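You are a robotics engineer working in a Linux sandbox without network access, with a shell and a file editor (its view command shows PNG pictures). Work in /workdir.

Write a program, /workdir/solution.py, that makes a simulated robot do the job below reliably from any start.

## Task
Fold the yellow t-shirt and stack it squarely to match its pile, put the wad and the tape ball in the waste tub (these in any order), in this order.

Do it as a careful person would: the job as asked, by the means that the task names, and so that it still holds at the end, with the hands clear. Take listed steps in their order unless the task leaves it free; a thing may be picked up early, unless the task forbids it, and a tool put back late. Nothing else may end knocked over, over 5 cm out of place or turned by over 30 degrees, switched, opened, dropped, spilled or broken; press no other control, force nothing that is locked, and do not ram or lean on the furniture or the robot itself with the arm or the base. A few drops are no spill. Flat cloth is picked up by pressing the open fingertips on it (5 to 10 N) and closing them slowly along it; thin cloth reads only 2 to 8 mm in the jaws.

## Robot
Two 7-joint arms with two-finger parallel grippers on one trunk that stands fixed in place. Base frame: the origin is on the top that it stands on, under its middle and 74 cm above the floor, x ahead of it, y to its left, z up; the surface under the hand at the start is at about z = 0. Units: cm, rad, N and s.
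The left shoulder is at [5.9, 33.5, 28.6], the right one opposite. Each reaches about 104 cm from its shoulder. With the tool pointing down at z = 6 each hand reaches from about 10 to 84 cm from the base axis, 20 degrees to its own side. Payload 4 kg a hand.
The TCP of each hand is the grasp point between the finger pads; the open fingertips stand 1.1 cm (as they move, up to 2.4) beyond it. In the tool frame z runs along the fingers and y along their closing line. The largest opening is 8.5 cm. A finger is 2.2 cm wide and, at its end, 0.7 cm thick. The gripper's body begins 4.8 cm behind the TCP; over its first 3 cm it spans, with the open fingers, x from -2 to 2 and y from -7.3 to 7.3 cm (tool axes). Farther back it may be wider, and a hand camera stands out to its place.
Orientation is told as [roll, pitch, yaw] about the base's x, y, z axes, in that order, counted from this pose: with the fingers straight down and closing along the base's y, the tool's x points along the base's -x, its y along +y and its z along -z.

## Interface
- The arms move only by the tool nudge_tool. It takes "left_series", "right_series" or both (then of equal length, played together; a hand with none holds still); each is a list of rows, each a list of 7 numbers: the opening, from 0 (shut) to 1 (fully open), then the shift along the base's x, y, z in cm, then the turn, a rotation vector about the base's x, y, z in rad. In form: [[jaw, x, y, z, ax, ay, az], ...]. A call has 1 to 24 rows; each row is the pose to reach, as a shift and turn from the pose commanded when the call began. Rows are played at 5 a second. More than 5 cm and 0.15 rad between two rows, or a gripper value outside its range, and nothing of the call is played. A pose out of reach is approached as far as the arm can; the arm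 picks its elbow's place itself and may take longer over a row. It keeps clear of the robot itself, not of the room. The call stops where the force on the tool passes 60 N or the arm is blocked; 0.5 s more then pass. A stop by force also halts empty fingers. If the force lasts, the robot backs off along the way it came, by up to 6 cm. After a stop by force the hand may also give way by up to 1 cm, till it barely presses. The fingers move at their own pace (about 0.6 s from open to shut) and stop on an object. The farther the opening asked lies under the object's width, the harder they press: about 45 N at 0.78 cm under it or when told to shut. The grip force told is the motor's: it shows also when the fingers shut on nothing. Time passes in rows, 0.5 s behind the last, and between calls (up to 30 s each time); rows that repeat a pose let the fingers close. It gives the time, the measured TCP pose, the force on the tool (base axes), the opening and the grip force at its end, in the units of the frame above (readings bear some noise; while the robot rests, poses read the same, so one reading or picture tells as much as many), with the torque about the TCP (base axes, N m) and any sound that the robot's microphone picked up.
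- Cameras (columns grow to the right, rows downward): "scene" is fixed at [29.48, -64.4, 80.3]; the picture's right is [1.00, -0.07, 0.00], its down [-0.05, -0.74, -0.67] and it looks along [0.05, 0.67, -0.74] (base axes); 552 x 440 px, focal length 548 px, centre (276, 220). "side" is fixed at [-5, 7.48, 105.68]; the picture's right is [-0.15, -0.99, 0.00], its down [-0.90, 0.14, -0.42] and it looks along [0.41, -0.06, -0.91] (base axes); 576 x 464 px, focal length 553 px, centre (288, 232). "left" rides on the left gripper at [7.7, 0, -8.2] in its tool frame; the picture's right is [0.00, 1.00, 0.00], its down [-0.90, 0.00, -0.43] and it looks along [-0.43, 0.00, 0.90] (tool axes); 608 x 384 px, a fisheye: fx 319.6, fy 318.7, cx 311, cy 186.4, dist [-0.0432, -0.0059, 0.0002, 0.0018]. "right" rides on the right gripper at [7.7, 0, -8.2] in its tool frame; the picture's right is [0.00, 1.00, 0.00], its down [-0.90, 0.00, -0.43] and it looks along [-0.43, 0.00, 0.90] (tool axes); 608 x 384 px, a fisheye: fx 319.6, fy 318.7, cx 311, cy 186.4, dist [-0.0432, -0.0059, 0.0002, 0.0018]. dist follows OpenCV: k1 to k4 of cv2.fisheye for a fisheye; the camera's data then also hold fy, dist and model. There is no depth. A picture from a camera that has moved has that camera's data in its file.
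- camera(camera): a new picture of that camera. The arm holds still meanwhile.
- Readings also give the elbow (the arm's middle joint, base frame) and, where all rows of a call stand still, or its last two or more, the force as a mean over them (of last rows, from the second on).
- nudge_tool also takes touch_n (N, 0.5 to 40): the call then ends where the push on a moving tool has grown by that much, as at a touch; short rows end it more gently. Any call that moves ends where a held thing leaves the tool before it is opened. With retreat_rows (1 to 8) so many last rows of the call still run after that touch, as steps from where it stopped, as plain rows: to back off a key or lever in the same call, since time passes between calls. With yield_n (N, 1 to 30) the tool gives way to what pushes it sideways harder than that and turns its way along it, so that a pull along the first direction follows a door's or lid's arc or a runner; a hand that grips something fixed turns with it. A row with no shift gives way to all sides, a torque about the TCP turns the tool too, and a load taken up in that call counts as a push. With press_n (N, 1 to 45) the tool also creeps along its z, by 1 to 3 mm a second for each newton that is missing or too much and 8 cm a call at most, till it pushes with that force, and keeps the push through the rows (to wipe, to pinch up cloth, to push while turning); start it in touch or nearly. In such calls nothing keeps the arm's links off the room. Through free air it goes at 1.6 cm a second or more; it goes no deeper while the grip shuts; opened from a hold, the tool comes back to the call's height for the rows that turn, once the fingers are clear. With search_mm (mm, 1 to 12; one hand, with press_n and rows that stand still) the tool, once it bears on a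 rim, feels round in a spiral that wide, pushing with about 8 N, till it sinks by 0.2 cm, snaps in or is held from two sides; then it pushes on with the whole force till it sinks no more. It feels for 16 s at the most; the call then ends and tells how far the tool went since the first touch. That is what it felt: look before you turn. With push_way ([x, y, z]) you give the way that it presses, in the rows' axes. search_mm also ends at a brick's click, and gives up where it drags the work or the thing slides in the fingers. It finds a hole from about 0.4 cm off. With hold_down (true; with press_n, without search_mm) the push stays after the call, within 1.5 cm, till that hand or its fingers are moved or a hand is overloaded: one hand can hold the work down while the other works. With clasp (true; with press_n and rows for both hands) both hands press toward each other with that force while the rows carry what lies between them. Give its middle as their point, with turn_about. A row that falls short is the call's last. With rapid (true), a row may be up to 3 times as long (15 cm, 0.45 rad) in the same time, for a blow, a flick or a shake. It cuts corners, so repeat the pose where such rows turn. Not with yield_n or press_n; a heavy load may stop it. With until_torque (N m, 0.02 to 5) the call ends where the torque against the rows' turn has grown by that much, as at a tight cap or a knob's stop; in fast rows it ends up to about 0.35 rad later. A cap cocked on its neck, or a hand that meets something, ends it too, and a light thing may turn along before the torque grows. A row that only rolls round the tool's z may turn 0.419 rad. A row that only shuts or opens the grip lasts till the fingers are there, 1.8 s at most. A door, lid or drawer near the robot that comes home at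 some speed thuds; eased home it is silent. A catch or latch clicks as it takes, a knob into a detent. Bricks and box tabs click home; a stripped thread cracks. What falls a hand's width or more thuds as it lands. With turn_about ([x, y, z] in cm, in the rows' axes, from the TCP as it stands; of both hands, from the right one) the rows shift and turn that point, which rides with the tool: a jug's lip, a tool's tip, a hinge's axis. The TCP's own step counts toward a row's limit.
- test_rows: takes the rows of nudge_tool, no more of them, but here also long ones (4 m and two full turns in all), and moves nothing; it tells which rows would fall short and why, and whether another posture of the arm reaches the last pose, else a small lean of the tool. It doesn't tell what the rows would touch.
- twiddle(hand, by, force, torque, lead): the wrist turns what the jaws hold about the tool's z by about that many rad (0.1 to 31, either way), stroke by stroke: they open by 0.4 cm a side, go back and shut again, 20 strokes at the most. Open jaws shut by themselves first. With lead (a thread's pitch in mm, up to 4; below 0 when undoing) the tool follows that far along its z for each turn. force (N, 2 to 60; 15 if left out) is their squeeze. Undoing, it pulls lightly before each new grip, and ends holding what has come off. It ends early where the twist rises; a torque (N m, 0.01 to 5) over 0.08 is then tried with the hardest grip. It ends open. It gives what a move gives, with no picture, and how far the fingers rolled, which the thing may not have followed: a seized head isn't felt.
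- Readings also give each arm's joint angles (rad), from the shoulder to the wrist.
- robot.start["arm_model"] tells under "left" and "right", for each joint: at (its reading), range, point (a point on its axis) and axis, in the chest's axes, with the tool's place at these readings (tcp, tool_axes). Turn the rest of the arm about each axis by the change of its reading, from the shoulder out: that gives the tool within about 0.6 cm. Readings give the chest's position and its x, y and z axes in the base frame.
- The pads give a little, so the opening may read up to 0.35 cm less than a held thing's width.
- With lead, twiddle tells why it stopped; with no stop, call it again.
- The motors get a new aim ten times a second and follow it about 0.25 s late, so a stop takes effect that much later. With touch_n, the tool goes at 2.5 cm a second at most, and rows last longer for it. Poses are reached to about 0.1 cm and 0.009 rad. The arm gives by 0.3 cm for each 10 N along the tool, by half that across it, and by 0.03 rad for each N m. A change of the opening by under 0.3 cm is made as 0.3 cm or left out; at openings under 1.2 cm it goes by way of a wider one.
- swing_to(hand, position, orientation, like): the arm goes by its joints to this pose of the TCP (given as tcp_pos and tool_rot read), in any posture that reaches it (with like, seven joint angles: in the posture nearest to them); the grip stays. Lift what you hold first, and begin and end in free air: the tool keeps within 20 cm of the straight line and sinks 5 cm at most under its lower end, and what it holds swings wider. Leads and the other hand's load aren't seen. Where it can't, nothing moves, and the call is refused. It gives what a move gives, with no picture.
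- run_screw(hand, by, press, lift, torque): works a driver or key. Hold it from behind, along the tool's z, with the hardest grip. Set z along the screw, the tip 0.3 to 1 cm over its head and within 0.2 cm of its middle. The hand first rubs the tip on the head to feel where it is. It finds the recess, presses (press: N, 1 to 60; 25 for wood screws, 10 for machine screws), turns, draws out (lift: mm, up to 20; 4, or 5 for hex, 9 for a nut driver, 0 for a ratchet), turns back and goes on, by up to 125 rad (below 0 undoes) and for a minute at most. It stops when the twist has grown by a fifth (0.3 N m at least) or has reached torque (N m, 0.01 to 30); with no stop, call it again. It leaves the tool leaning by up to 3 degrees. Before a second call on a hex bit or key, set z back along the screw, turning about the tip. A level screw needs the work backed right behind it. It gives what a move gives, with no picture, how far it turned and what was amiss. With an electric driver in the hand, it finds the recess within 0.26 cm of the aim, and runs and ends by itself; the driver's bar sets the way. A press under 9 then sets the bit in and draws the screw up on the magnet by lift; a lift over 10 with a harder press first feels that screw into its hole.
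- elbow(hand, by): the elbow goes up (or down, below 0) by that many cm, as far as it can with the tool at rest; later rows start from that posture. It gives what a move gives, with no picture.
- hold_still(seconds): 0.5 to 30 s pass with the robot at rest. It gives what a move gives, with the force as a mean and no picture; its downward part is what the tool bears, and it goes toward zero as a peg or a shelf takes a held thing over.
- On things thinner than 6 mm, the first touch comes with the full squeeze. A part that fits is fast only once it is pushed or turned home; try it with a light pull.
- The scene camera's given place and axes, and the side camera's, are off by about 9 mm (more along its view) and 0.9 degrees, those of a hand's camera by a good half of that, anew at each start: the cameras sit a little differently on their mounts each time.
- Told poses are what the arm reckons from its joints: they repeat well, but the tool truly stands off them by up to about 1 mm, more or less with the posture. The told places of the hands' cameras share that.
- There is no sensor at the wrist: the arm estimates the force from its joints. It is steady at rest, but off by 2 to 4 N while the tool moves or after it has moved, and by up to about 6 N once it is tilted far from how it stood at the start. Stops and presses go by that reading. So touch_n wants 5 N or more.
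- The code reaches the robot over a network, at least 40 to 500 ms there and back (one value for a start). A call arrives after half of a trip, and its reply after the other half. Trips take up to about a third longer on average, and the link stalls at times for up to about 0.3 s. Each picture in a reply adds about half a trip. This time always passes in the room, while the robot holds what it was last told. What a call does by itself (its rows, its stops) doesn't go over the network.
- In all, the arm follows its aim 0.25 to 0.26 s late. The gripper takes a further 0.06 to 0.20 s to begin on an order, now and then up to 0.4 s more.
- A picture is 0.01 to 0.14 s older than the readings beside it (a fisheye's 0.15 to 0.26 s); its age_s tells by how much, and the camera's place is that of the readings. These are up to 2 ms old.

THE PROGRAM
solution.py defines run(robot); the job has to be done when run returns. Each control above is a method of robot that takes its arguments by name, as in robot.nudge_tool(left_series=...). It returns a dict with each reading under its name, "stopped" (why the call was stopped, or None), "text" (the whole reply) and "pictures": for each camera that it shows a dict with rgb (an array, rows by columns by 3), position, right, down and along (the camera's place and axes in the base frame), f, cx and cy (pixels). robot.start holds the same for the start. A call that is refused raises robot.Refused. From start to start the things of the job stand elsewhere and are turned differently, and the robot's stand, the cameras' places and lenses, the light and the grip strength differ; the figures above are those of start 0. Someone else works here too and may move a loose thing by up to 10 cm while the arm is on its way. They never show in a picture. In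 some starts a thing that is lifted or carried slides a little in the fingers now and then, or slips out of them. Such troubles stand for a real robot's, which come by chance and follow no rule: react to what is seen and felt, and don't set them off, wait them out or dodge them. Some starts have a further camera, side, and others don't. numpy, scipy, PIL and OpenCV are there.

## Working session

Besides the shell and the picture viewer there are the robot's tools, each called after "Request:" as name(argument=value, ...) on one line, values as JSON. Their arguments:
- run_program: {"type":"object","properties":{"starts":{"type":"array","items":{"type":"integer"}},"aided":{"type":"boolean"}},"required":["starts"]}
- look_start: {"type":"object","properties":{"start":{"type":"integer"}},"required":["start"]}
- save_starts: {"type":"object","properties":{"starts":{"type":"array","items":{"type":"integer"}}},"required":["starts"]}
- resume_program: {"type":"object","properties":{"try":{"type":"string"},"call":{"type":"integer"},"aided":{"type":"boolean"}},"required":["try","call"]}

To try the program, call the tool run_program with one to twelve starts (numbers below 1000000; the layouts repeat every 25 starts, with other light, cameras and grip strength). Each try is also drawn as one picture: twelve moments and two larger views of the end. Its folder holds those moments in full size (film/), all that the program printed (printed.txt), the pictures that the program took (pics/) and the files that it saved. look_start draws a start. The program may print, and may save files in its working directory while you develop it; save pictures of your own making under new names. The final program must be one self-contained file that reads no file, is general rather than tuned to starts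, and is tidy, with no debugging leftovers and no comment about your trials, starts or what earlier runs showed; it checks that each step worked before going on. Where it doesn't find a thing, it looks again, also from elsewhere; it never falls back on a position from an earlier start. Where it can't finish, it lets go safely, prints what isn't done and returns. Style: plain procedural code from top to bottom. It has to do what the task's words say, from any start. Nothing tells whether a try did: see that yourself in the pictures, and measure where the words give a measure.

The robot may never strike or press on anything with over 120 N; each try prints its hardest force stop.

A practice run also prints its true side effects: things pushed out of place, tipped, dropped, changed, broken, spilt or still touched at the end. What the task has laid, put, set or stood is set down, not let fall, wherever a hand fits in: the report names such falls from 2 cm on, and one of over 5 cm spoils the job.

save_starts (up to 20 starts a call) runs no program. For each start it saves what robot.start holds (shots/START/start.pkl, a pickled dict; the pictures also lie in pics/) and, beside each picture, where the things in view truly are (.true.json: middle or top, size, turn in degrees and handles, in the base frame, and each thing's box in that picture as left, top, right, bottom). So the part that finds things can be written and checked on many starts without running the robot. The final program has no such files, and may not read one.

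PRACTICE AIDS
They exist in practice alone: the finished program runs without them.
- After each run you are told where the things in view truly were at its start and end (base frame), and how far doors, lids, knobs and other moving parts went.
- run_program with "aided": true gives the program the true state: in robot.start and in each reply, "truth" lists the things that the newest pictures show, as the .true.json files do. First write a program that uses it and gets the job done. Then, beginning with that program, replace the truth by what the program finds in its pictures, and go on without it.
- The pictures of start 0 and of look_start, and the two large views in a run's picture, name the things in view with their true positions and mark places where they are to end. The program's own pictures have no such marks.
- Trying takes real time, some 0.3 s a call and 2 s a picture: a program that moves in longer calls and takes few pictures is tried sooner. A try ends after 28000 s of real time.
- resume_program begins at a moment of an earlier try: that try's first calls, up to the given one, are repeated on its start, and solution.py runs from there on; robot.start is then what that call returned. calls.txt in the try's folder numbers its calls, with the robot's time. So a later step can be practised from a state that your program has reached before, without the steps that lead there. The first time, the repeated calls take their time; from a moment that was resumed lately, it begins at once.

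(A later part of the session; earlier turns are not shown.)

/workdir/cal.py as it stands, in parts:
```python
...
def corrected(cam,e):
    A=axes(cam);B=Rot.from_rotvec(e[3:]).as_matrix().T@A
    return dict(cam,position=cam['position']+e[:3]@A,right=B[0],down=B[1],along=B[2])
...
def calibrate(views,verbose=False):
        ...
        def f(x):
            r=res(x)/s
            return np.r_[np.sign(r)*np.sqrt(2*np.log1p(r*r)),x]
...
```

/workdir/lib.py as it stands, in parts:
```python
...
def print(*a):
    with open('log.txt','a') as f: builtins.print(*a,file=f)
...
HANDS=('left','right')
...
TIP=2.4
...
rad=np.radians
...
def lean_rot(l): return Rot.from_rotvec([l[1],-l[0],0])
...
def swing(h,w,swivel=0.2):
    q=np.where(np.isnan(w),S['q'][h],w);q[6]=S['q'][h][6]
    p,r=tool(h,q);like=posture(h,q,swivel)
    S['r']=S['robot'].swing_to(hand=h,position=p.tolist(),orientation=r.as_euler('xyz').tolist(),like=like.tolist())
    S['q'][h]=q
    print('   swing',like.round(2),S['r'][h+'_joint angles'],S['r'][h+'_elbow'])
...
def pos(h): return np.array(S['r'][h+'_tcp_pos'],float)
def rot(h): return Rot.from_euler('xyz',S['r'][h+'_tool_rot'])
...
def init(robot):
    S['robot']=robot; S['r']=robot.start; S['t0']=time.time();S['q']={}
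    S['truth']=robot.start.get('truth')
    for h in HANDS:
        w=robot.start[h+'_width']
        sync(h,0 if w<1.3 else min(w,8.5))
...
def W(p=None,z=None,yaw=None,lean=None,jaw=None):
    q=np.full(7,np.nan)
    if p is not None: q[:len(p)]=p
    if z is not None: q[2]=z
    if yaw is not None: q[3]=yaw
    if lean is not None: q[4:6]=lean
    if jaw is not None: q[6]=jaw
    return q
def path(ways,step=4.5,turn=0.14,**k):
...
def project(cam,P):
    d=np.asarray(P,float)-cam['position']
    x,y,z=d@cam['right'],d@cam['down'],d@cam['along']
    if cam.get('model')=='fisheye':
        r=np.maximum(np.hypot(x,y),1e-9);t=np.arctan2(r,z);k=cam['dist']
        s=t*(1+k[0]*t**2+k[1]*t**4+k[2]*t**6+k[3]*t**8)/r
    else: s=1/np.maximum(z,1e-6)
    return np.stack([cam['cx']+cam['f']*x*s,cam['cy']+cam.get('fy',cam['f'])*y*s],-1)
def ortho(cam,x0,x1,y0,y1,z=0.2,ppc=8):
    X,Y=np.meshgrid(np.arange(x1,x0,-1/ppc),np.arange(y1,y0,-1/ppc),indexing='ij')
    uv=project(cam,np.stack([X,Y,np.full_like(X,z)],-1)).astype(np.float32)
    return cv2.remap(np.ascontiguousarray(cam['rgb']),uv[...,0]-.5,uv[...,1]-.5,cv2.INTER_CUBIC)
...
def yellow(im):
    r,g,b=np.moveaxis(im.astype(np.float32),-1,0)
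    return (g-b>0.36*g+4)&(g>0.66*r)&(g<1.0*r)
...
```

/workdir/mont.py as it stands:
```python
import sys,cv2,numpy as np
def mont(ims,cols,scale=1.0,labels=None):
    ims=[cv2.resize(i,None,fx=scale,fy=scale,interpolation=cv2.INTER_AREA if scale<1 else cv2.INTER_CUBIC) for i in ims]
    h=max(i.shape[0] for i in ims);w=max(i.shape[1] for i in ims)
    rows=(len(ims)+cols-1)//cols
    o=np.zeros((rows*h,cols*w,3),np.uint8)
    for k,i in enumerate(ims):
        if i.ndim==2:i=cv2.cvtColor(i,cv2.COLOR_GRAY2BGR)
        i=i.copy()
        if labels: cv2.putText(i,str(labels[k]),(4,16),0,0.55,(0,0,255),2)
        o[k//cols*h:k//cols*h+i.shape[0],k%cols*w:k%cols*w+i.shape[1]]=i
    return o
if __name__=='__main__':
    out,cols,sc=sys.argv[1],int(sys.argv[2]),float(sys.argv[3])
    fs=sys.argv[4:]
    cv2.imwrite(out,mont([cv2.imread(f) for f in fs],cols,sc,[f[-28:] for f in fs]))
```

```bash
cd /workdir && cut -c1-230 runs/018_start1/log.txt | sed 's/|.*//'
```

```text
[ 21.05 -64.16  -4.5 ]
left hand would fall short: row 7, 8 (row 7: the arm would meet the other arm; short by 0.5 cm and 0.0 rad; no clear posture reaches the last pose from here; it does with the tool turned by [-0.262, 0.0, 0.0] rad about the base ax
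left hand would fall short: row 7, 8 (row 7: the arm would meet the other arm; short by 0.5 cm and 0.0 rad; no clear posture reaches the last pose from here; it does with the tool turned by [-0.262, 0.0, 0.0] rad about the base ax
every row is in reach
   elbow left [14.9, 37.2, 69.5] [14.9, 37.2, 69.5] 1.0 [-0.368, 0.244, -0.667, 1.45, 0.284, 1.702, -0.714] right_elbow: [8.2, -30.38, 70.5]
   elbow right [8.2, -30.38, 70.5] [8.2, -30.38, 70.5] 1.0 [1.129, 0.066, 1.086, 1.944, -0.339, 1.004, -1.389] right hand out of reach, approached as far as the arm can: row 1
b: t=36.1 wall=20  
[-1.508, -0.258, -1.422, 1.761, -0.112, 1.339, -1.723] [4.21, 21.71, 69.09]
it found no way there; nothing moved
b: t=36.1 wall=21  
[0.731, 0.838, 1.415, 1.52, -0.728, 1.473, -1.091] [30.31, -12.58, 56.28]
   swing [ 0.01  0.49 -0.    1.49  0.09  1.22 -1.83] [0.012, 0.487, 0.0, 1.487, 0.096, 1.222, -1.836] [25.71, -33.28, 65.8]
sw: t=40.9 wall=23  
   elbow left [19.53, 43.2, 67.08] [17.3, 38.38, 68.79] 1.7 [-0.389, 0.312, -0.737, 1.716, 0.295, 1.056, -0.84] right_elbow: [19.29, -32.3, 68.5]
   elbow right [19.29, -32.3, 68.5] [19.29, -32.3, 68.5] 1.1 [0.096, 0.325, -0.171, 1.464, 0.058, 1.203, -1.072] right hand out of reach, approached as far as the arm can: row 1
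b: t=68.7 wall=42  
[0.005, 0.599, -0.541, 1.325, 0.302, 1.443, -1.477] [29.51, 33.51, 63.51]
   swing [ 0.32  0.54  0.    1.34  0.03  1.41 -1.26] [0.316, 0.539, 0.007, 1.335, 0.028, 1.414, -1.255] [26.71, 26.79, 64.7]
sw: t=71.0 wall=43  
b: t=71.0 wall=43  
[0.232, -0.131, 0.29, 1.97, -0.016, 1.131, -0.962] [1.0, -34.8, 70.3]
   swing [ 3.05  0.11  3.14  1.96 -0.06  1.13 -0.91] [2.323, 0.161, 2.609, 1.972, -0.18, 1.169, -0.681] [2.51, -26.69, 70.12]
sw: t=77.8 wall=47  
   elbow left [19.71, 29.6, 68.19] [19.71, 29.6, 68.19] 1.0 [0.283, 0.339, 0.215, 1.463, -0.164, 1.461, -1.384] right_elbow: [6.89, -31.61, 70.7]
   elbow right [6.89, -31.61, 70.7] [6.89, -31.61, 70.7] 1.0 [2.578, -0.012, 2.374, 1.904, 0.183, 1.421, -2.265] right hand out of reach, approached as far as the arm can: row 1
b: t=109.9 wall=68  
[0.044, 0.522, 0.34, 1.201, -0.29, 1.573, -1.213] [27.21, 32.69, 64.9]
   swing [-0.15  0.52 -0.    1.19 -0.14  1.55 -1.34] [-0.122, 0.518, 0.044, 1.187, -0.159, 1.555, -1.328] [26.71, 36.1, 65.11]
sw: t=111.7 wall=69  
b: t=111.7 wall=69  
[0.904, 0.641, 1.061, 1.436, -0.201, 1.405, -1.304] [22.49, -13.4, 61.99]
   swing [ 0.31  0.48  0.    1.41  0.32  1.43 -1.79] [0.323, 0.482, 0.024, 1.41, 0.309, 1.428, -1.782] [24.62, -27.29, 65.9]
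sw: t=115.3 wall=71  
```

```bash
cd /workdir && cat > ikfit.py <<'E'
import pickle,numpy as np
from scipy.spatial.transform import Rotation as Rot
from scipy.optimize import least_squares
D=pickle.load(open('runs/018_start1/D.pkl','rb'))
M=D[0][2]['arm_model'];R0=np.diag([-1.,1,-1])
def rod(a,t):
    K=np.array([[0,-a[2],a[1]],[a[2],0,-a[0]],[-a[1],a[0],0]]);return np.eye(3)+np.sin(t)*K+(1-np.cos(t))*K@K
def fk(h,q):
    m=M[h];R=np.eye(3);t=np.array([0,0,28.58]);P=[];A=[]
    for i in range(7):
        p=np.array(m['point'][i]);a=np.array(m['axis'][i]);a=a/np.linalg.norm(a);P.append(R@p+t);A.append(R@a)
        r=rod(a,q[i]-m['at'][i]);t=t+R@(p-r@p);R=R@r
    return np.array(P),np.array(A),R@m['tcp']+t,R@np.array(m['tool_axes']).T
def jac(h,q):
    P,A,p,R=fk(h,q);return np.r_[np.cross(A,p-P).T/100,A.T],p,R
def sim(h,q,rows,null=None):
    _,_,p0,r0=fk(h,q);q=q.copy()
    for row in rows:
        pt=p0+row[1:4];rt=Rot.from_rotvec(row[4:]).as_matrix()@r0
        for it in range(3):
            J,p,R=jac(h,q);e=np.r_[(pt-p)/100,Rot.from_matrix(rt@R.T).as_rotvec()]
            Ji=np.linalg.pinv(J);q+=Ji@e*(0.5 if it==0 else 1)
            if null and it==0:q+=(np.eye(7)-Ji@J)@null(q)
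    return q
if __name__=='__main__':
  np.set_printoptions(suppress=True,linewidth=200)
  for h in ('left','right'):
    print(M[h]['at'])
    for i in range(1,len(D)):
        if D[i][0]!='nudge_tool':continue
        j=i-1
        while h+'_joint angles' not in D[j][2]:j-=1
        q0=np.array(D[j][2][h+'_joint angles']);q1=np.array(D[i][2][h+'_joint angles']);rows=np.array(D[i][1][h+'_series'])
        q=sim(h,q0,rows)
        print(len(rows),q0.round(2),(q1-q0).round(2)[:3],(q1-q).round(2))
E
python ikfit.py
```

```text
[-1.61268, 0.08988, -0.38624, 1.66033, 0.03299, 1.39818, -1.91655]
18 [-1.61  0.09 -0.39  1.66  0.03  1.4  -1.92] [-0.04  0.   -0.04] [ 0.09 -0.01  0.1   0.   -0.01  0.    0.02]
7 [-1.65  0.09 -0.43  1.66  0.04  1.4   0.09] [-0.1   0.01 -0.11] [-0.05  0.   -0.06  0.    0.01 -0.   -0.01]
13 [-1.75  0.1  -0.54  1.66  0.05  1.4   0.85] [ 1.42  0.48 -0.52] [ 0.   -0.01  0.01  0.   -0.01 -0.01  0.01]
17 [-0.33  0.58 -1.07  1.66  0.51  1.3  -0.03] [0.21 0.04 0.11] [ 0.01 -0.    0.01 -0.01 -0.    0.01 -0.  ]
16 [-0.13  0.61 -0.96  1.13  0.42  1.65 -0.26] [ 0.05 -0.36  0.46] [ 0.   -0.   -0.    0.01  0.01 -0.01 -0.01]
10 [-0.07  0.26 -0.49  1.35  0.13  1.62 -2.18] [-0.3  -0.01 -0.18] [-0.    0.01 -0.01 -0.01  0.01  0.01  0.  ]
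5 [-0.37  0.24 -0.67  1.45  0.28  1.7  -0.71] [-0.18 -0.5   0.17] [ 0.02  0.    0.01  0.    0.   -0.   -0.01]
10 [-0.55 -0.26 -0.49  1.9  -0.04  1.46 -0.  ] [ 0.22  0.48 -0.4 ] [-0.03  0.01 -0.03  0.    0.    0.    0.  ]
6 [-0.33  0.22 -0.89  1.94  0.19  1.02 -1.19] [-0.52 -0.31  0.38] [ 0.04 -0.    0.03  0.    0.01 -0.01 -0.01]
9 [-0.85 -0.09 -0.52  1.98 -0.29  1.09 -0.2 ] [-0.66 -0.17 -0.91] [-0.76 -0.28 -0.41 -0.01 -0.3  -0.    0.41]
7 [-1.51 -0.26 -1.42  1.76 -0.11  1.34 -1.72] [0.08 0.23 0.33] [ 0.02 -0.01  0.04  0.   -0.01 -0.    0.01]
17 [-1.43 -0.03 -1.09  1.71 -0.13  1.65 -1.4 ] [ 0.56 -0.24  0.36] [-0.   -0.01  0.    0.   -0.   -0.    0.  ]
9 [-0.86 -0.27 -0.73  1.96 -0.16  1.45  0.77] [-0.35  0.18 -0.48] [ 0.01  0.    0.   -0.    0.   -0.   -0.01]
7 [-1.22 -0.08 -1.21  1.67 -0.25  1.5  -0.61] [0.62 0.51 0.13] [ 0.01  0.    0.01 -0.01 -0.    0.    0.  ]
10 [-0.39  0.31 -0.74  1.72  0.3   1.06 -0.84] [-0.26 -0.11  0.28] [ 0.03 -0.    0.04 -0.   -0.01  0.    0.02]
17 [-0.65  0.2  -0.46  1.96 -0.14  1.1  -1.39] [ 0.41  0.38 -0.48] [ 0.    0.    0.01 -0.   -0.01  0.    0.  ]
19 [-0.24  0.58 -0.94  1.11  0.33  1.58  0.11] [ 0.3  -0.23  0.64] [-0.01  0.01 -0.02 -0.01  0.01  0.01 -0.01]
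8 [ 0.06  0.35 -0.3   1.55  0.28  1.21 -2.35] [-0.05  0.24 -0.24] [-0.    0.   -0.    0.    0.   -0.    0.01]
9 [ 0.32  0.54  0.    1.34  0.03  1.41 -1.25] [ 0.01 -0.37 -0.12] [ 0.   -0.    0.    0.   -0.   -0.01  0.  ]
8 [ 0.33  0.17 -0.12  1.44 -0.02  1.52 -0.96] [-0.27  0.01 -0.01] [-0. -0.  0.  0. -0. -0.  0.]
7 [ 0.06  0.18 -0.13  1.44  0.03  1.59  0.31] [-0.11  0.24  0.08] [ 0.   -0.   -0.    0.    0.01 -0.    0.  ]
16 [-0.05  0.42 -0.04  1.12 -0.08  1.66  0.25] [ 0.33 -0.08  0.26] [-0.   -0.   -0.    0.   -0.   -0.   -0.01]
13 [ 0.28  0.34  0.22  1.46 -0.16  1.46 -1.38] [ 0.07  0.01 -0.07] [-0. -0. -0.  0. -0. -0.  0.]
11 [ 0.35  0.35  0.14  1.28  0.04  1.57 -1.08] [-0.11 -0.15 -0.26] [ 0.   -0.    0.    0.01  0.   -0.   -0.  ]
16 [ 0.24  0.2  -0.12  1.47  0.08  1.61  0.22] [-0.   -0.06 -0.08] [ 0.   -0.   -0.    0.    0.   -0.   -0.01]
18 [ 0.24  0.14 -0.2   1.78  0.    1.11  0.52] [-0.19  0.38  0.54] [-0. -0. -0. -0.  0.  0.  0.]
[0.80879, 0.38781, -0.02025, 1.40464, 0.00785, 1.34862, 2.31151]
18 [ 0.81  0.39 -0.02  1.4   0.01  1.35  2.31] [0.33 0.02 0.5 ] [-0.01 -0.   -0.01 -0.    0.   -0.   -0.  ]
7 [ 1.14  0.4   0.48  1.42 -0.19  1.37 -0.02] [0.14 0.03 0.22] [ 0.  0.  0.  0. -0.  0. -0.]
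13 [ 1.28  0.44  0.7   1.42 -0.28  1.39 -0.92] [-0.38 -0.08  0.45] [-0.01  0.   -0.02 -0.01  0.01  0.01  0.  ]
17 [ 0.9   0.35  1.15  1.61 -0.3   1.47 -1.55] [-0.08 -0.22 -0.53] [-0.04  0.01 -0.04 -0.01 -0.    0.01  0.  ]
16 [ 0.81  0.13  0.63  2.02 -0.16  1.1   0.42] [0.13 0.24 0.35] [ 0.04  0.02  0.05  0.   -0.02  0.01  0.02]
10 [ 0.94  0.37  0.98  1.76 -0.38  1.16 -0.96] [ 0.19 -0.31  0.11] [-0.01  0.   -0.01 -0.   -0.    0.    0.  ]
5 [ 1.13  0.07  1.09  1.94 -0.34  1.   -1.39] [ 0.12  0.21 -0.11] [ 0.02  0.    0.03  0.   -0.    0.    0.  ]
10 [ 1.25  0.27  0.98  1.7  -0.18  1.44 -1.31] [-0.07 -0.6   0.08] [ 0.    0.    0.   -0.   -0.    0.    0.01]
6 [ 1.18 -0.33  1.06  2.06  0.22  1.23 -0.04] [-0.31  0.92  0.16] [-0.02 -0.03 -0.08 -0.    0.05 -0.02 -0.04]
9 [ 0.88  0.59  1.21  1.24 -0.48  1.62 -0.37] [-0.15  0.25  0.2 ] [ 0.    0.   -0.    0.   -0.   -0.01  0.01]
7 [ 0.01  0.49  0.    1.49  0.1   1.22 -1.84] [-0.05 -0.22 -0.17] [ 0.01 -0.    0.01  0.   -0.   -0.    0.01]
17 [-0.04  0.26 -0.17  1.71  0.24  1.09 -1.13] [-0.18 -0.12 -0.24] [ 0.01 -0.    0.02  0.    0.   -0.   -0.  ]
9 [-0.22  0.14 -0.41  1.53  0.    1.3   0.35] [0.34 0.34 0.07] [-0.01  0.01 -0.02 -0.01  0.01  0.01 -0.02]
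7 [ 0.13  0.48 -0.34  1.47  0.24  1.23 -0.46] [-0.03 -0.15  0.17] [ 0.01 -0.    0.01 -0.   -0.    0.    0.01]
10 [ 0.1   0.32 -0.17  1.46  0.06  1.2  -1.07] [ 0.19 -0.4  -0.16] [ 0.01 -0.    0.01  0.    0.01 -0.01 -0.01]
17 [ 0.29 -0.08 -0.33  2.18  0.08  1.08 -1.33] [-0.39  0.2   0.53] [-0.01  0.01 -0.01 -0.01  0.    0.01 -0.  ]
19 [-0.1   0.12  0.2   1.62 -0.22  1.5  -0.03] [0.48 0.26 0.14] [ 0.    0.   -0.01 -0.    0.01  0.   -0.01]
8 [ 0.37  0.38  0.34  1.34  0.06  1.47 -2.02] [-0.14 -0.51 -0.05] [-0.01 -0.   -0.    0.01 -0.   -0.01  0.  ]
9 [ 2.32  0.16  2.61  1.97 -0.18  1.17 -0.68] [ 0.44 -0.66 -0.28] [ 0.    0.01  0.02 -0.   -0.01 -0.    0.01]
8 [ 2.76 -0.5   2.33  1.47  0.47  1.3  -0.33] [-0.32  0.69  0.02] [ 0.    0.   -0.01  0.01 -0.   -0.01 -0.  ]
7 [ 2.45  0.2   2.35  2.23 -0.    1.09 -0.45] [ 0.22 -0.58 -0.05] [ 0.01  0.    0.01 -0.   -0.01  0.01  0.01]
16 [ 2.67 -0.38  2.3   1.53  0.37  1.31 -0.21] [-0.09  0.37  0.07] [-0.23 -0.   -0.24  0.   -0.    0.01 -0.01]
13 [ 2.58 -0.01  2.37  1.9   0.18  1.42 -2.26] [-0.15  0.28  0.24] [-0.39  0.06 -0.28  0.01 -0.09  0.01  0.14]
11 [ 2.43  0.26  2.61  2.12 -0.09  1.27 -0.07] [ 0.22 -0.47 -0.51] [-0.    0.   -0.    0.    0.   -0.   -0.01]
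16 [ 2.65 -0.21  2.1   1.64  0.42  1.21 -0.43] [-0.41  0.67  0.4 ] [ 0.  0. -0. -0.  0. -0.  0.]
18 [ 2.24  0.46  2.5   1.94 -0.21  1.44 -1.58] [-1.33  0.18 -1.45] [-0.    0.   -0.   -0.   -0.01  0.   -0.  ]
```

```bash
cd /workdir && ls runs/010_start12/*.pkl && sed -n 1,40p runs/010_start12/solution.py && python ov.py -20,75,-55,65 3.2 5 runs/010_start12/s00[1-6]* runs/010_start0/s00[3-6]*
```

```text
runs/010_start12/s001_left_.pkl
runs/010_start12/s002_right_.pkl
runs/010_start12/s003_left_.pkl
runs/010_start12/s004_right_.pkl
runs/010_start12/s005_left_.pkl
runs/010_start12/s006_right_.pkl
runs/010_start12/s007_left_.pkl
import sys,os
sys.path.insert(0,'/workdir')
from lib import *
def run(robot):
    init(robot)
    for h in HANDS: snap(h)
    path({'left':[eye('left',[38,22],50,rad(90))],'right':[eye('right',[38,-14],50,rad(-90))]},9,.3,rapid=True);log('a')
    for h in HANDS: snap(h)
    path({'left':[eye('left',[42,24],55,rad(180))],'right':[eye('right',[40,-12],55,rad(180))]},9,.3,rapid=True);log('a')
    for h in HANDS: snap(h)
    print(S['r']['text'])
    c=np.array(shirt()['centre'][:2])
    if c[0]>20:
        h='right';path({'left':[W([40,28],30,lean=0)],h:[eye(h,c,34,rad(180))]},9,.3,rapid=True)
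    else:
        h='left';path({'right':[W([36,-22],30,lean=0)],h:[W([30,5],30,rad(190),0)]},9,.3,rapid=True);log('b')
        path({h:[W(c+[9,0],24,rad(180),0)]})
    log('b');snap(h);print(S['r']['text'])
```

View /workdir/v/a.png

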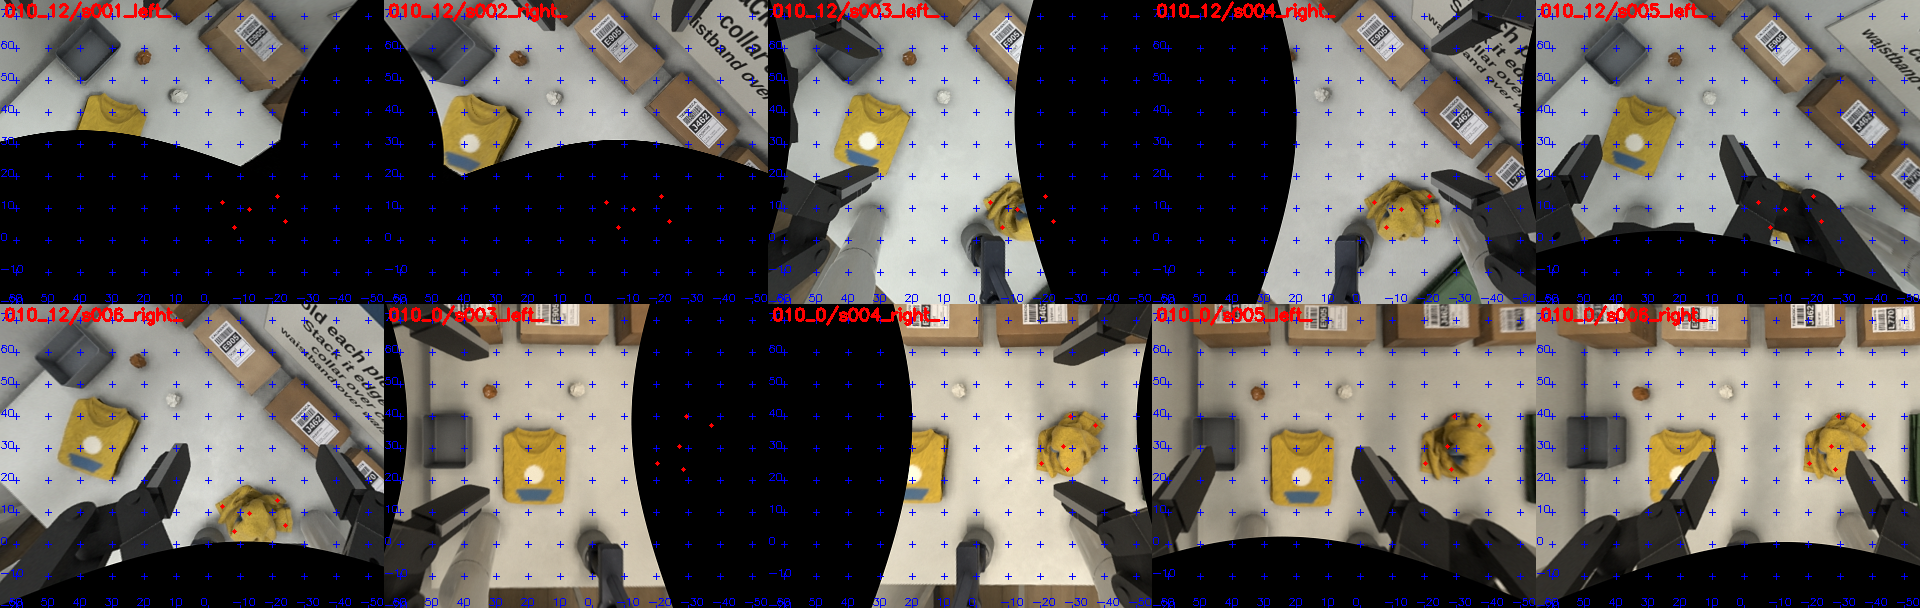

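```bash
cd /workdir && cat > t4.py <<'E'
from cal import *
import glob
from mont import mont
ims=[]
for d in sorted(glob.glob('runs/010*')):
    V=[(f.split('_')[-2],pickle.load(open(f,'rb'))) for f in sorted(glob.glob(d+'/s0*.pkl'))]
    E=calibrate(V);V=[(h,corrected(c,E[h])) for h,c in V];pickle.dump(V,open(d+'/V.pk','wb'))
    c=V[-1][1];t=[t for t in c['truth'] if t['name']=='yellow t-shirt'][0];x,y=t['centre'][:2]
    im=ortho(c,x-17,x+17,y-17,y+17,.2,14);m=yellow(im).astype(np.uint8);im=im[...,::-1].copy()
    cv2.drawContours(im,cv2.findContours(m,0,1)[0],-1,(255,0,0))
    for p in t['own_corners'][2:]+[t['neck']]: cv2.circle(im,(int((y+17-p[1])*14),int((x+17-p[0])*14)),3,(0,0,255),-1)
    ims.append(im)
cv2.imwrite('v/a.png',mont(ims,4,1,sorted(glob.glob('runs/010*'))))
E
python t4.py
```

```text
(no output)
```

View /workdir/v/a.png

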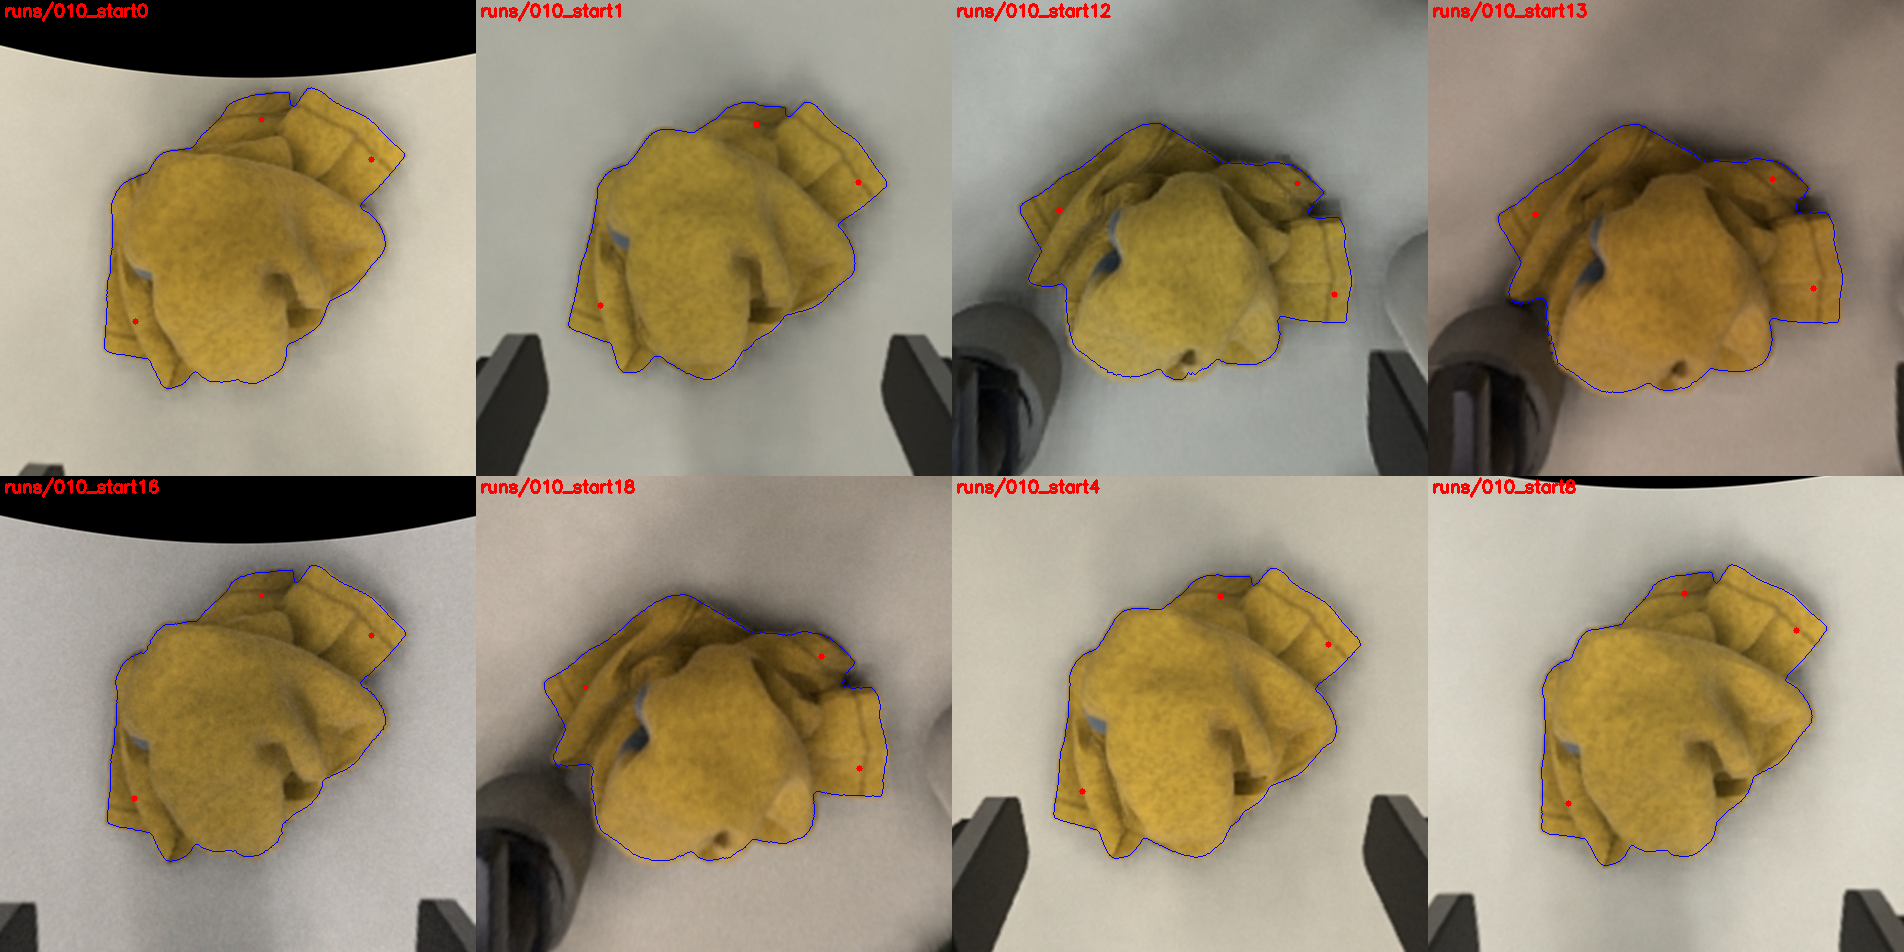

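```bash
cd /workdir && cat > t5.py <<'E'
from lib import *
from mont import mont
ims=[]
for s in range(40):
    st=pickle.load(open(f'shots/{s}/start.pkl','rb'))
    for n in ('scene','side'):
        c=st['pictures'].get(n)
        if c is None: continue
        c={k:(np.array(v) if isinstance(v,list) else v) for k,v in c.items()}
        uv=project(c,np.array([[0,0,0],[-15,0,30.]]));H,Wd=c['rgb'].shape[:2]
        if (uv>10).all() and (uv<[Wd-10,H-10]).all() and len(ims)<4 and c['position'][2]<95:
            im=c['rgb'][...,::-1].copy()
            for x in (0,-10,-20):
                for z in (0,10,20,30): cv2.circle(im,tuple(int(a) for a in project(c,[x,0,z])),2,(0,0,255),-1)
            ims.append(im);builtins.print(s,n,c['position'])
cv2.imwrite('v/a.png',mont(ims,4,.8))
E
python t5.py
```

```text
1 scene [ 64.67 -30.23  92.41]
2 scene [ 51.42 -47.04  91.55]
4 scene [ 66.88 -33.6   94.8 ]
5 scene [ 35.77 -70.04  71.26]
```

View /workdir/v/a.png

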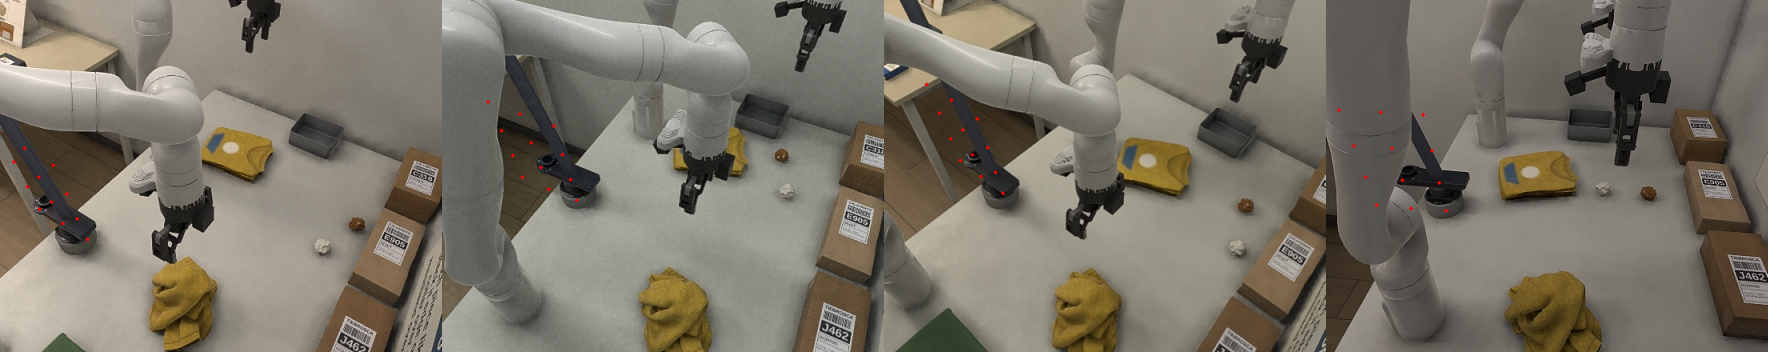

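```bash
cd /workdir && cat > solution.py <<'E'
import sys,os,re
sys.path.insert(0,'/workdir')
from lib import *
def run(robot):
    init(robot)
    path({'right':[W([35,-15],25,rad(-180),0)],'left':[W([35,55],25,rad(200),0)]})
    for h in HANDS:
        try: swing(h,W(),0)
        except robot.Refused: pass
    def probe(tag,P,yaw,lean,jaw=3,h='right'):
        rows=[]
        for p in P:
            r=lean_rot(np.array(lean))*Rot.from_rotvec([0,0,rad(yaw)])
            rows.append([jaw/8.5,*map(float,np.array(p)-TIP*r.apply([0,0,-1.])-pos(h)),*map(float,(r*rot(h).inv()).as_rotvec())])
        t=robot.test_rows(**{h+'_series':rows})['text'];m=re.search(r'\(row (\d+): (.*?); short by ([\d.]+)',t)
        print(tag,yaw,lean,(np.round(P[int(m[1])-1],1).tolist(),m[2],m[3]) if m else t[:80])
    for z in (1,15,30,45):
        probe('mast from +x',[(x,0,z) for x in range(18,-6,-1)],-180,(0,0))
    for z in (1,15,30,45):
        for x in (0,-8):
            probe('mast from -y',[(20,-10,z),(x+8,-13,z)]+[(x,y,z) for y in range(-13,0)],-90,(0,0))
    for l in (.5,.8):
        for yaw in (-180,-270):
            probe('own base x',[(x,-33,1) for x in range(24,6,-1)],yaw,(-l,0))
    probe('own base 68',[(25,-20,1)]+[(6+r*.1,-33+r,1) for r in range(14,4,-1)],-112,(-.2,-.46))
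    probe('own shoulder',[(x,-33,29) for x in range(28,6,-1)],-270,(0,0))
    probe('own shoulder',[(x,-33,44) for x in range(28,6,-1)],-270,(0,0))
    for yaw in (-180,-270):
        probe('left base',[(x,33,5) for x in range(28,6,-1)],yaw,(0,0))
        probe('left base',[(x,33,5) for x in range(28,6,-1)],yaw,(-.3,0))
        probe('left base',[(x,33,5) for x in range(28,6,-1)],yaw,(0,.4))
E
```

```text
(no output)
```

Request:
run_program(starts=[1], aided=true)

```text
start 1: the program ran to its end; ended at 17 s after 29 calls; force stops 0; side effects: none; picture: runs/019_start1/film.png
truly, at the start (base frame, cm): yellow t-shirt middle [34.8, 1.6, 3.2], its own corners (two of the hem, then the upper outer ends) [[26.8, 1.8, 0.1], [34.1, 2.0, 0.1], [38.8, -8.7, 0.1], [30.0, 9.7, 0.1]], the middle of its top edge [42.9, -1.4, 0.5], 20% lying open; wad middle [57.2, 33.8, 1.8], turned -113.0 degrees; waste tub top [38.0, 72.7, 0.4], turned -90.0 degrees; tape ball middle [62.6, 46.0, 1.7], turned 3.0 degrees; folded yellow t-shirt middle [19.6, 51.5, 3.1], turned -81.0 degrees; folded yellow t-shirt middle [19.6, 52.4, 1.0], turned -83.0 degrees; waste tub middle [38.0, 72.7, 3.0], turned -90.0 degrees; green shorts middle [30.1, -34.2, 4.0], its own corners (two of the hem, then the upper outer ends) [[35.7, -52.6, 3.3], [37.3, -50.8, 4.2], [45.3, -39.5, 3.3], [45.3, -40.5, 4.3]], the middle of its top edge [46.1, -21.5, 4.9], 33% lying open; returned parcel middle [72.6, 12.0, 3.8], turned -89.0 degrees
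truly, at the end (base frame, cm): yellow t-shirt middle [34.8, 1.6, 3.2], its own corners (two of the hem, then the upper outer ends) [[26.8, 1.8, 0.1], [34.1, 2.0, 0.1], [38.8, -8.7, 0.1], [30.0, 9.7, 0.1]], the middle of its top edge [42.9, -1.4, 0.5], 20% lying open; wad middle [57.2, 33.8, 1.8], turned -113.0 degrees; waste tub top [38.0, 72.7, 0.4], turned -90.0 degrees; tape ball middle [62.6, 46.0, 1.7], turned 3.0 degrees; folded yellow t-shirt middle [19.6, 51.5, 3.1], turned -81.0 degrees; green shorts middle [30.1, -34.2, 4.0], its own corners (two of the hem, then the upper outer ends) [[35.7, -52.6, 3.3], [37.3, -50.8, 4.2], [45.3, -39.5, 3.3], [45.3, -40.5, 4.3]], the middle of its top edge [46.1, -21.5, 4.9], 33% lying open; folded yellow t-shirt middle [19.6, 52.4, 1.0], turned -83.0 degrees; waste tub middle [38.0, 72.7, 3.0], turned -90.0 degrees; folded green shorts middle [32.4, -36.9, 2.4], turned -89.0 degrees; folded green shorts middle [30.5, -37.2, 0.8], turned -91.0 degrees; returned parcel middle [72.6, -15.0, 2.8], turned -88.0 degrees
```

```bash
cd /workdir && cut -c1-200 runs/019_start1/log.txt
```

```text
   swing [-0.65  0.17  0.    1.78  0.    1.19  0.3 ] [-0.661, 0.173, -0.014, 1.778, 0.005, 1.19, 0.293] [11.3, 37.82, 70.01]
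   swing [ 0.56  0.12 -0.    1.84 -0.    1.18 -0.56] [0.545, 0.12, -0.007, 1.841, 0.0, 1.18, -0.55] [10.61, -30.8, 70.41]
mast from +x -180 (0, 0) ([6, 0, 1], "the arm would meet the robot's body", '0.9')
mast from +x -180 (0, 0) ([3, 0, 15], "the arm would meet the robot's body", '0.4')
mast from +x -180 (0, 0) ([-1, 0, 30], "the arm would meet the robot's body", '0.5')
mast from +x -180 (0, 0) ([-5, 0, 45], "the arm would meet the robot's body", '0.7')
mast from -y -90 (0, 0) ([8, -13, 1], 'joint 4 at its end (1 is at the shoulder)', '5.3')
mast from -y -90 (0, 0) ([0, -13, 1], 'joint 4 at its end (1 is at the shoulder)', '11.8')
mast from -y -90 (0, 0) ([0, -8, 15], "the arm would meet the robot's body", '0.6')
mast from -y -90 (0, 0) ([-8, -9, 15], "the arm would meet the robot's body", '0.5')
mast from -y -90 (0, 0) ([0, -3, 30], "the arm would meet the robot's body", '0.5')
mast from -y -90 (0, 0) ([-8, -11, 30], "the arm would meet the robot's body", '0.7')
mast from -y -90 (0, 0) every row is in reach
mast from -y -90 (0, 0) ([-8, -8, 45], "the arm would meet the robot's body", '0.9')
own base x -180 (-0.5, 0) ([13, -33, 1], 'joint 4 at its end (1 is at the shoulder)', '0.9')
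own base x -270 (-0.5, 0) ([15, -33, 1], "the arm would meet the robot's body", '0.7')
own base x -180 (-0.8, 0) ([8, -33, 1], "the arm would meet the robot's body", '1.3')
own base x -270 (-0.8, 0) ([13, -33, 1], "the arm would meet the robot's body", '1.2')
own base 68 -112 (-0.2, -0.46) ([6.7, -26.0, 1.0], 'joint 4 at its end (1 is at the shoulder)', '0.9')
own shoulder -270 (0, 0) ([15, -33, 29], "the arm would meet the robot's body", '1.3')
own shoulder -270 (0, 0) ([9, -33, 44], 'joint 6 at its end (1 is at the shoulder)', '0.3')
left base -180 (0, 0) ([16, 33, 5], "the arm would meet the robot's body", '1.3')
left base -180 (-0.3, 0) ([13, 33, 5], "the arm would meet the robot's body", '0.9')
left base -180 (0, 0.4) ([16, 33, 5], "the arm would meet the robot's body", '0.4')
left base -270 (0, 0) ([19, 33, 5], "the arm would meet the robot's body", '0.4')
left base -270 (-0.3, 0) ([16, 33, 5], "the arm would meet the robot's body", '1.1')
left base -270 (0, 0.4) ([18, 33, 5], "the arm would meet the robot's body", '1.1')
```

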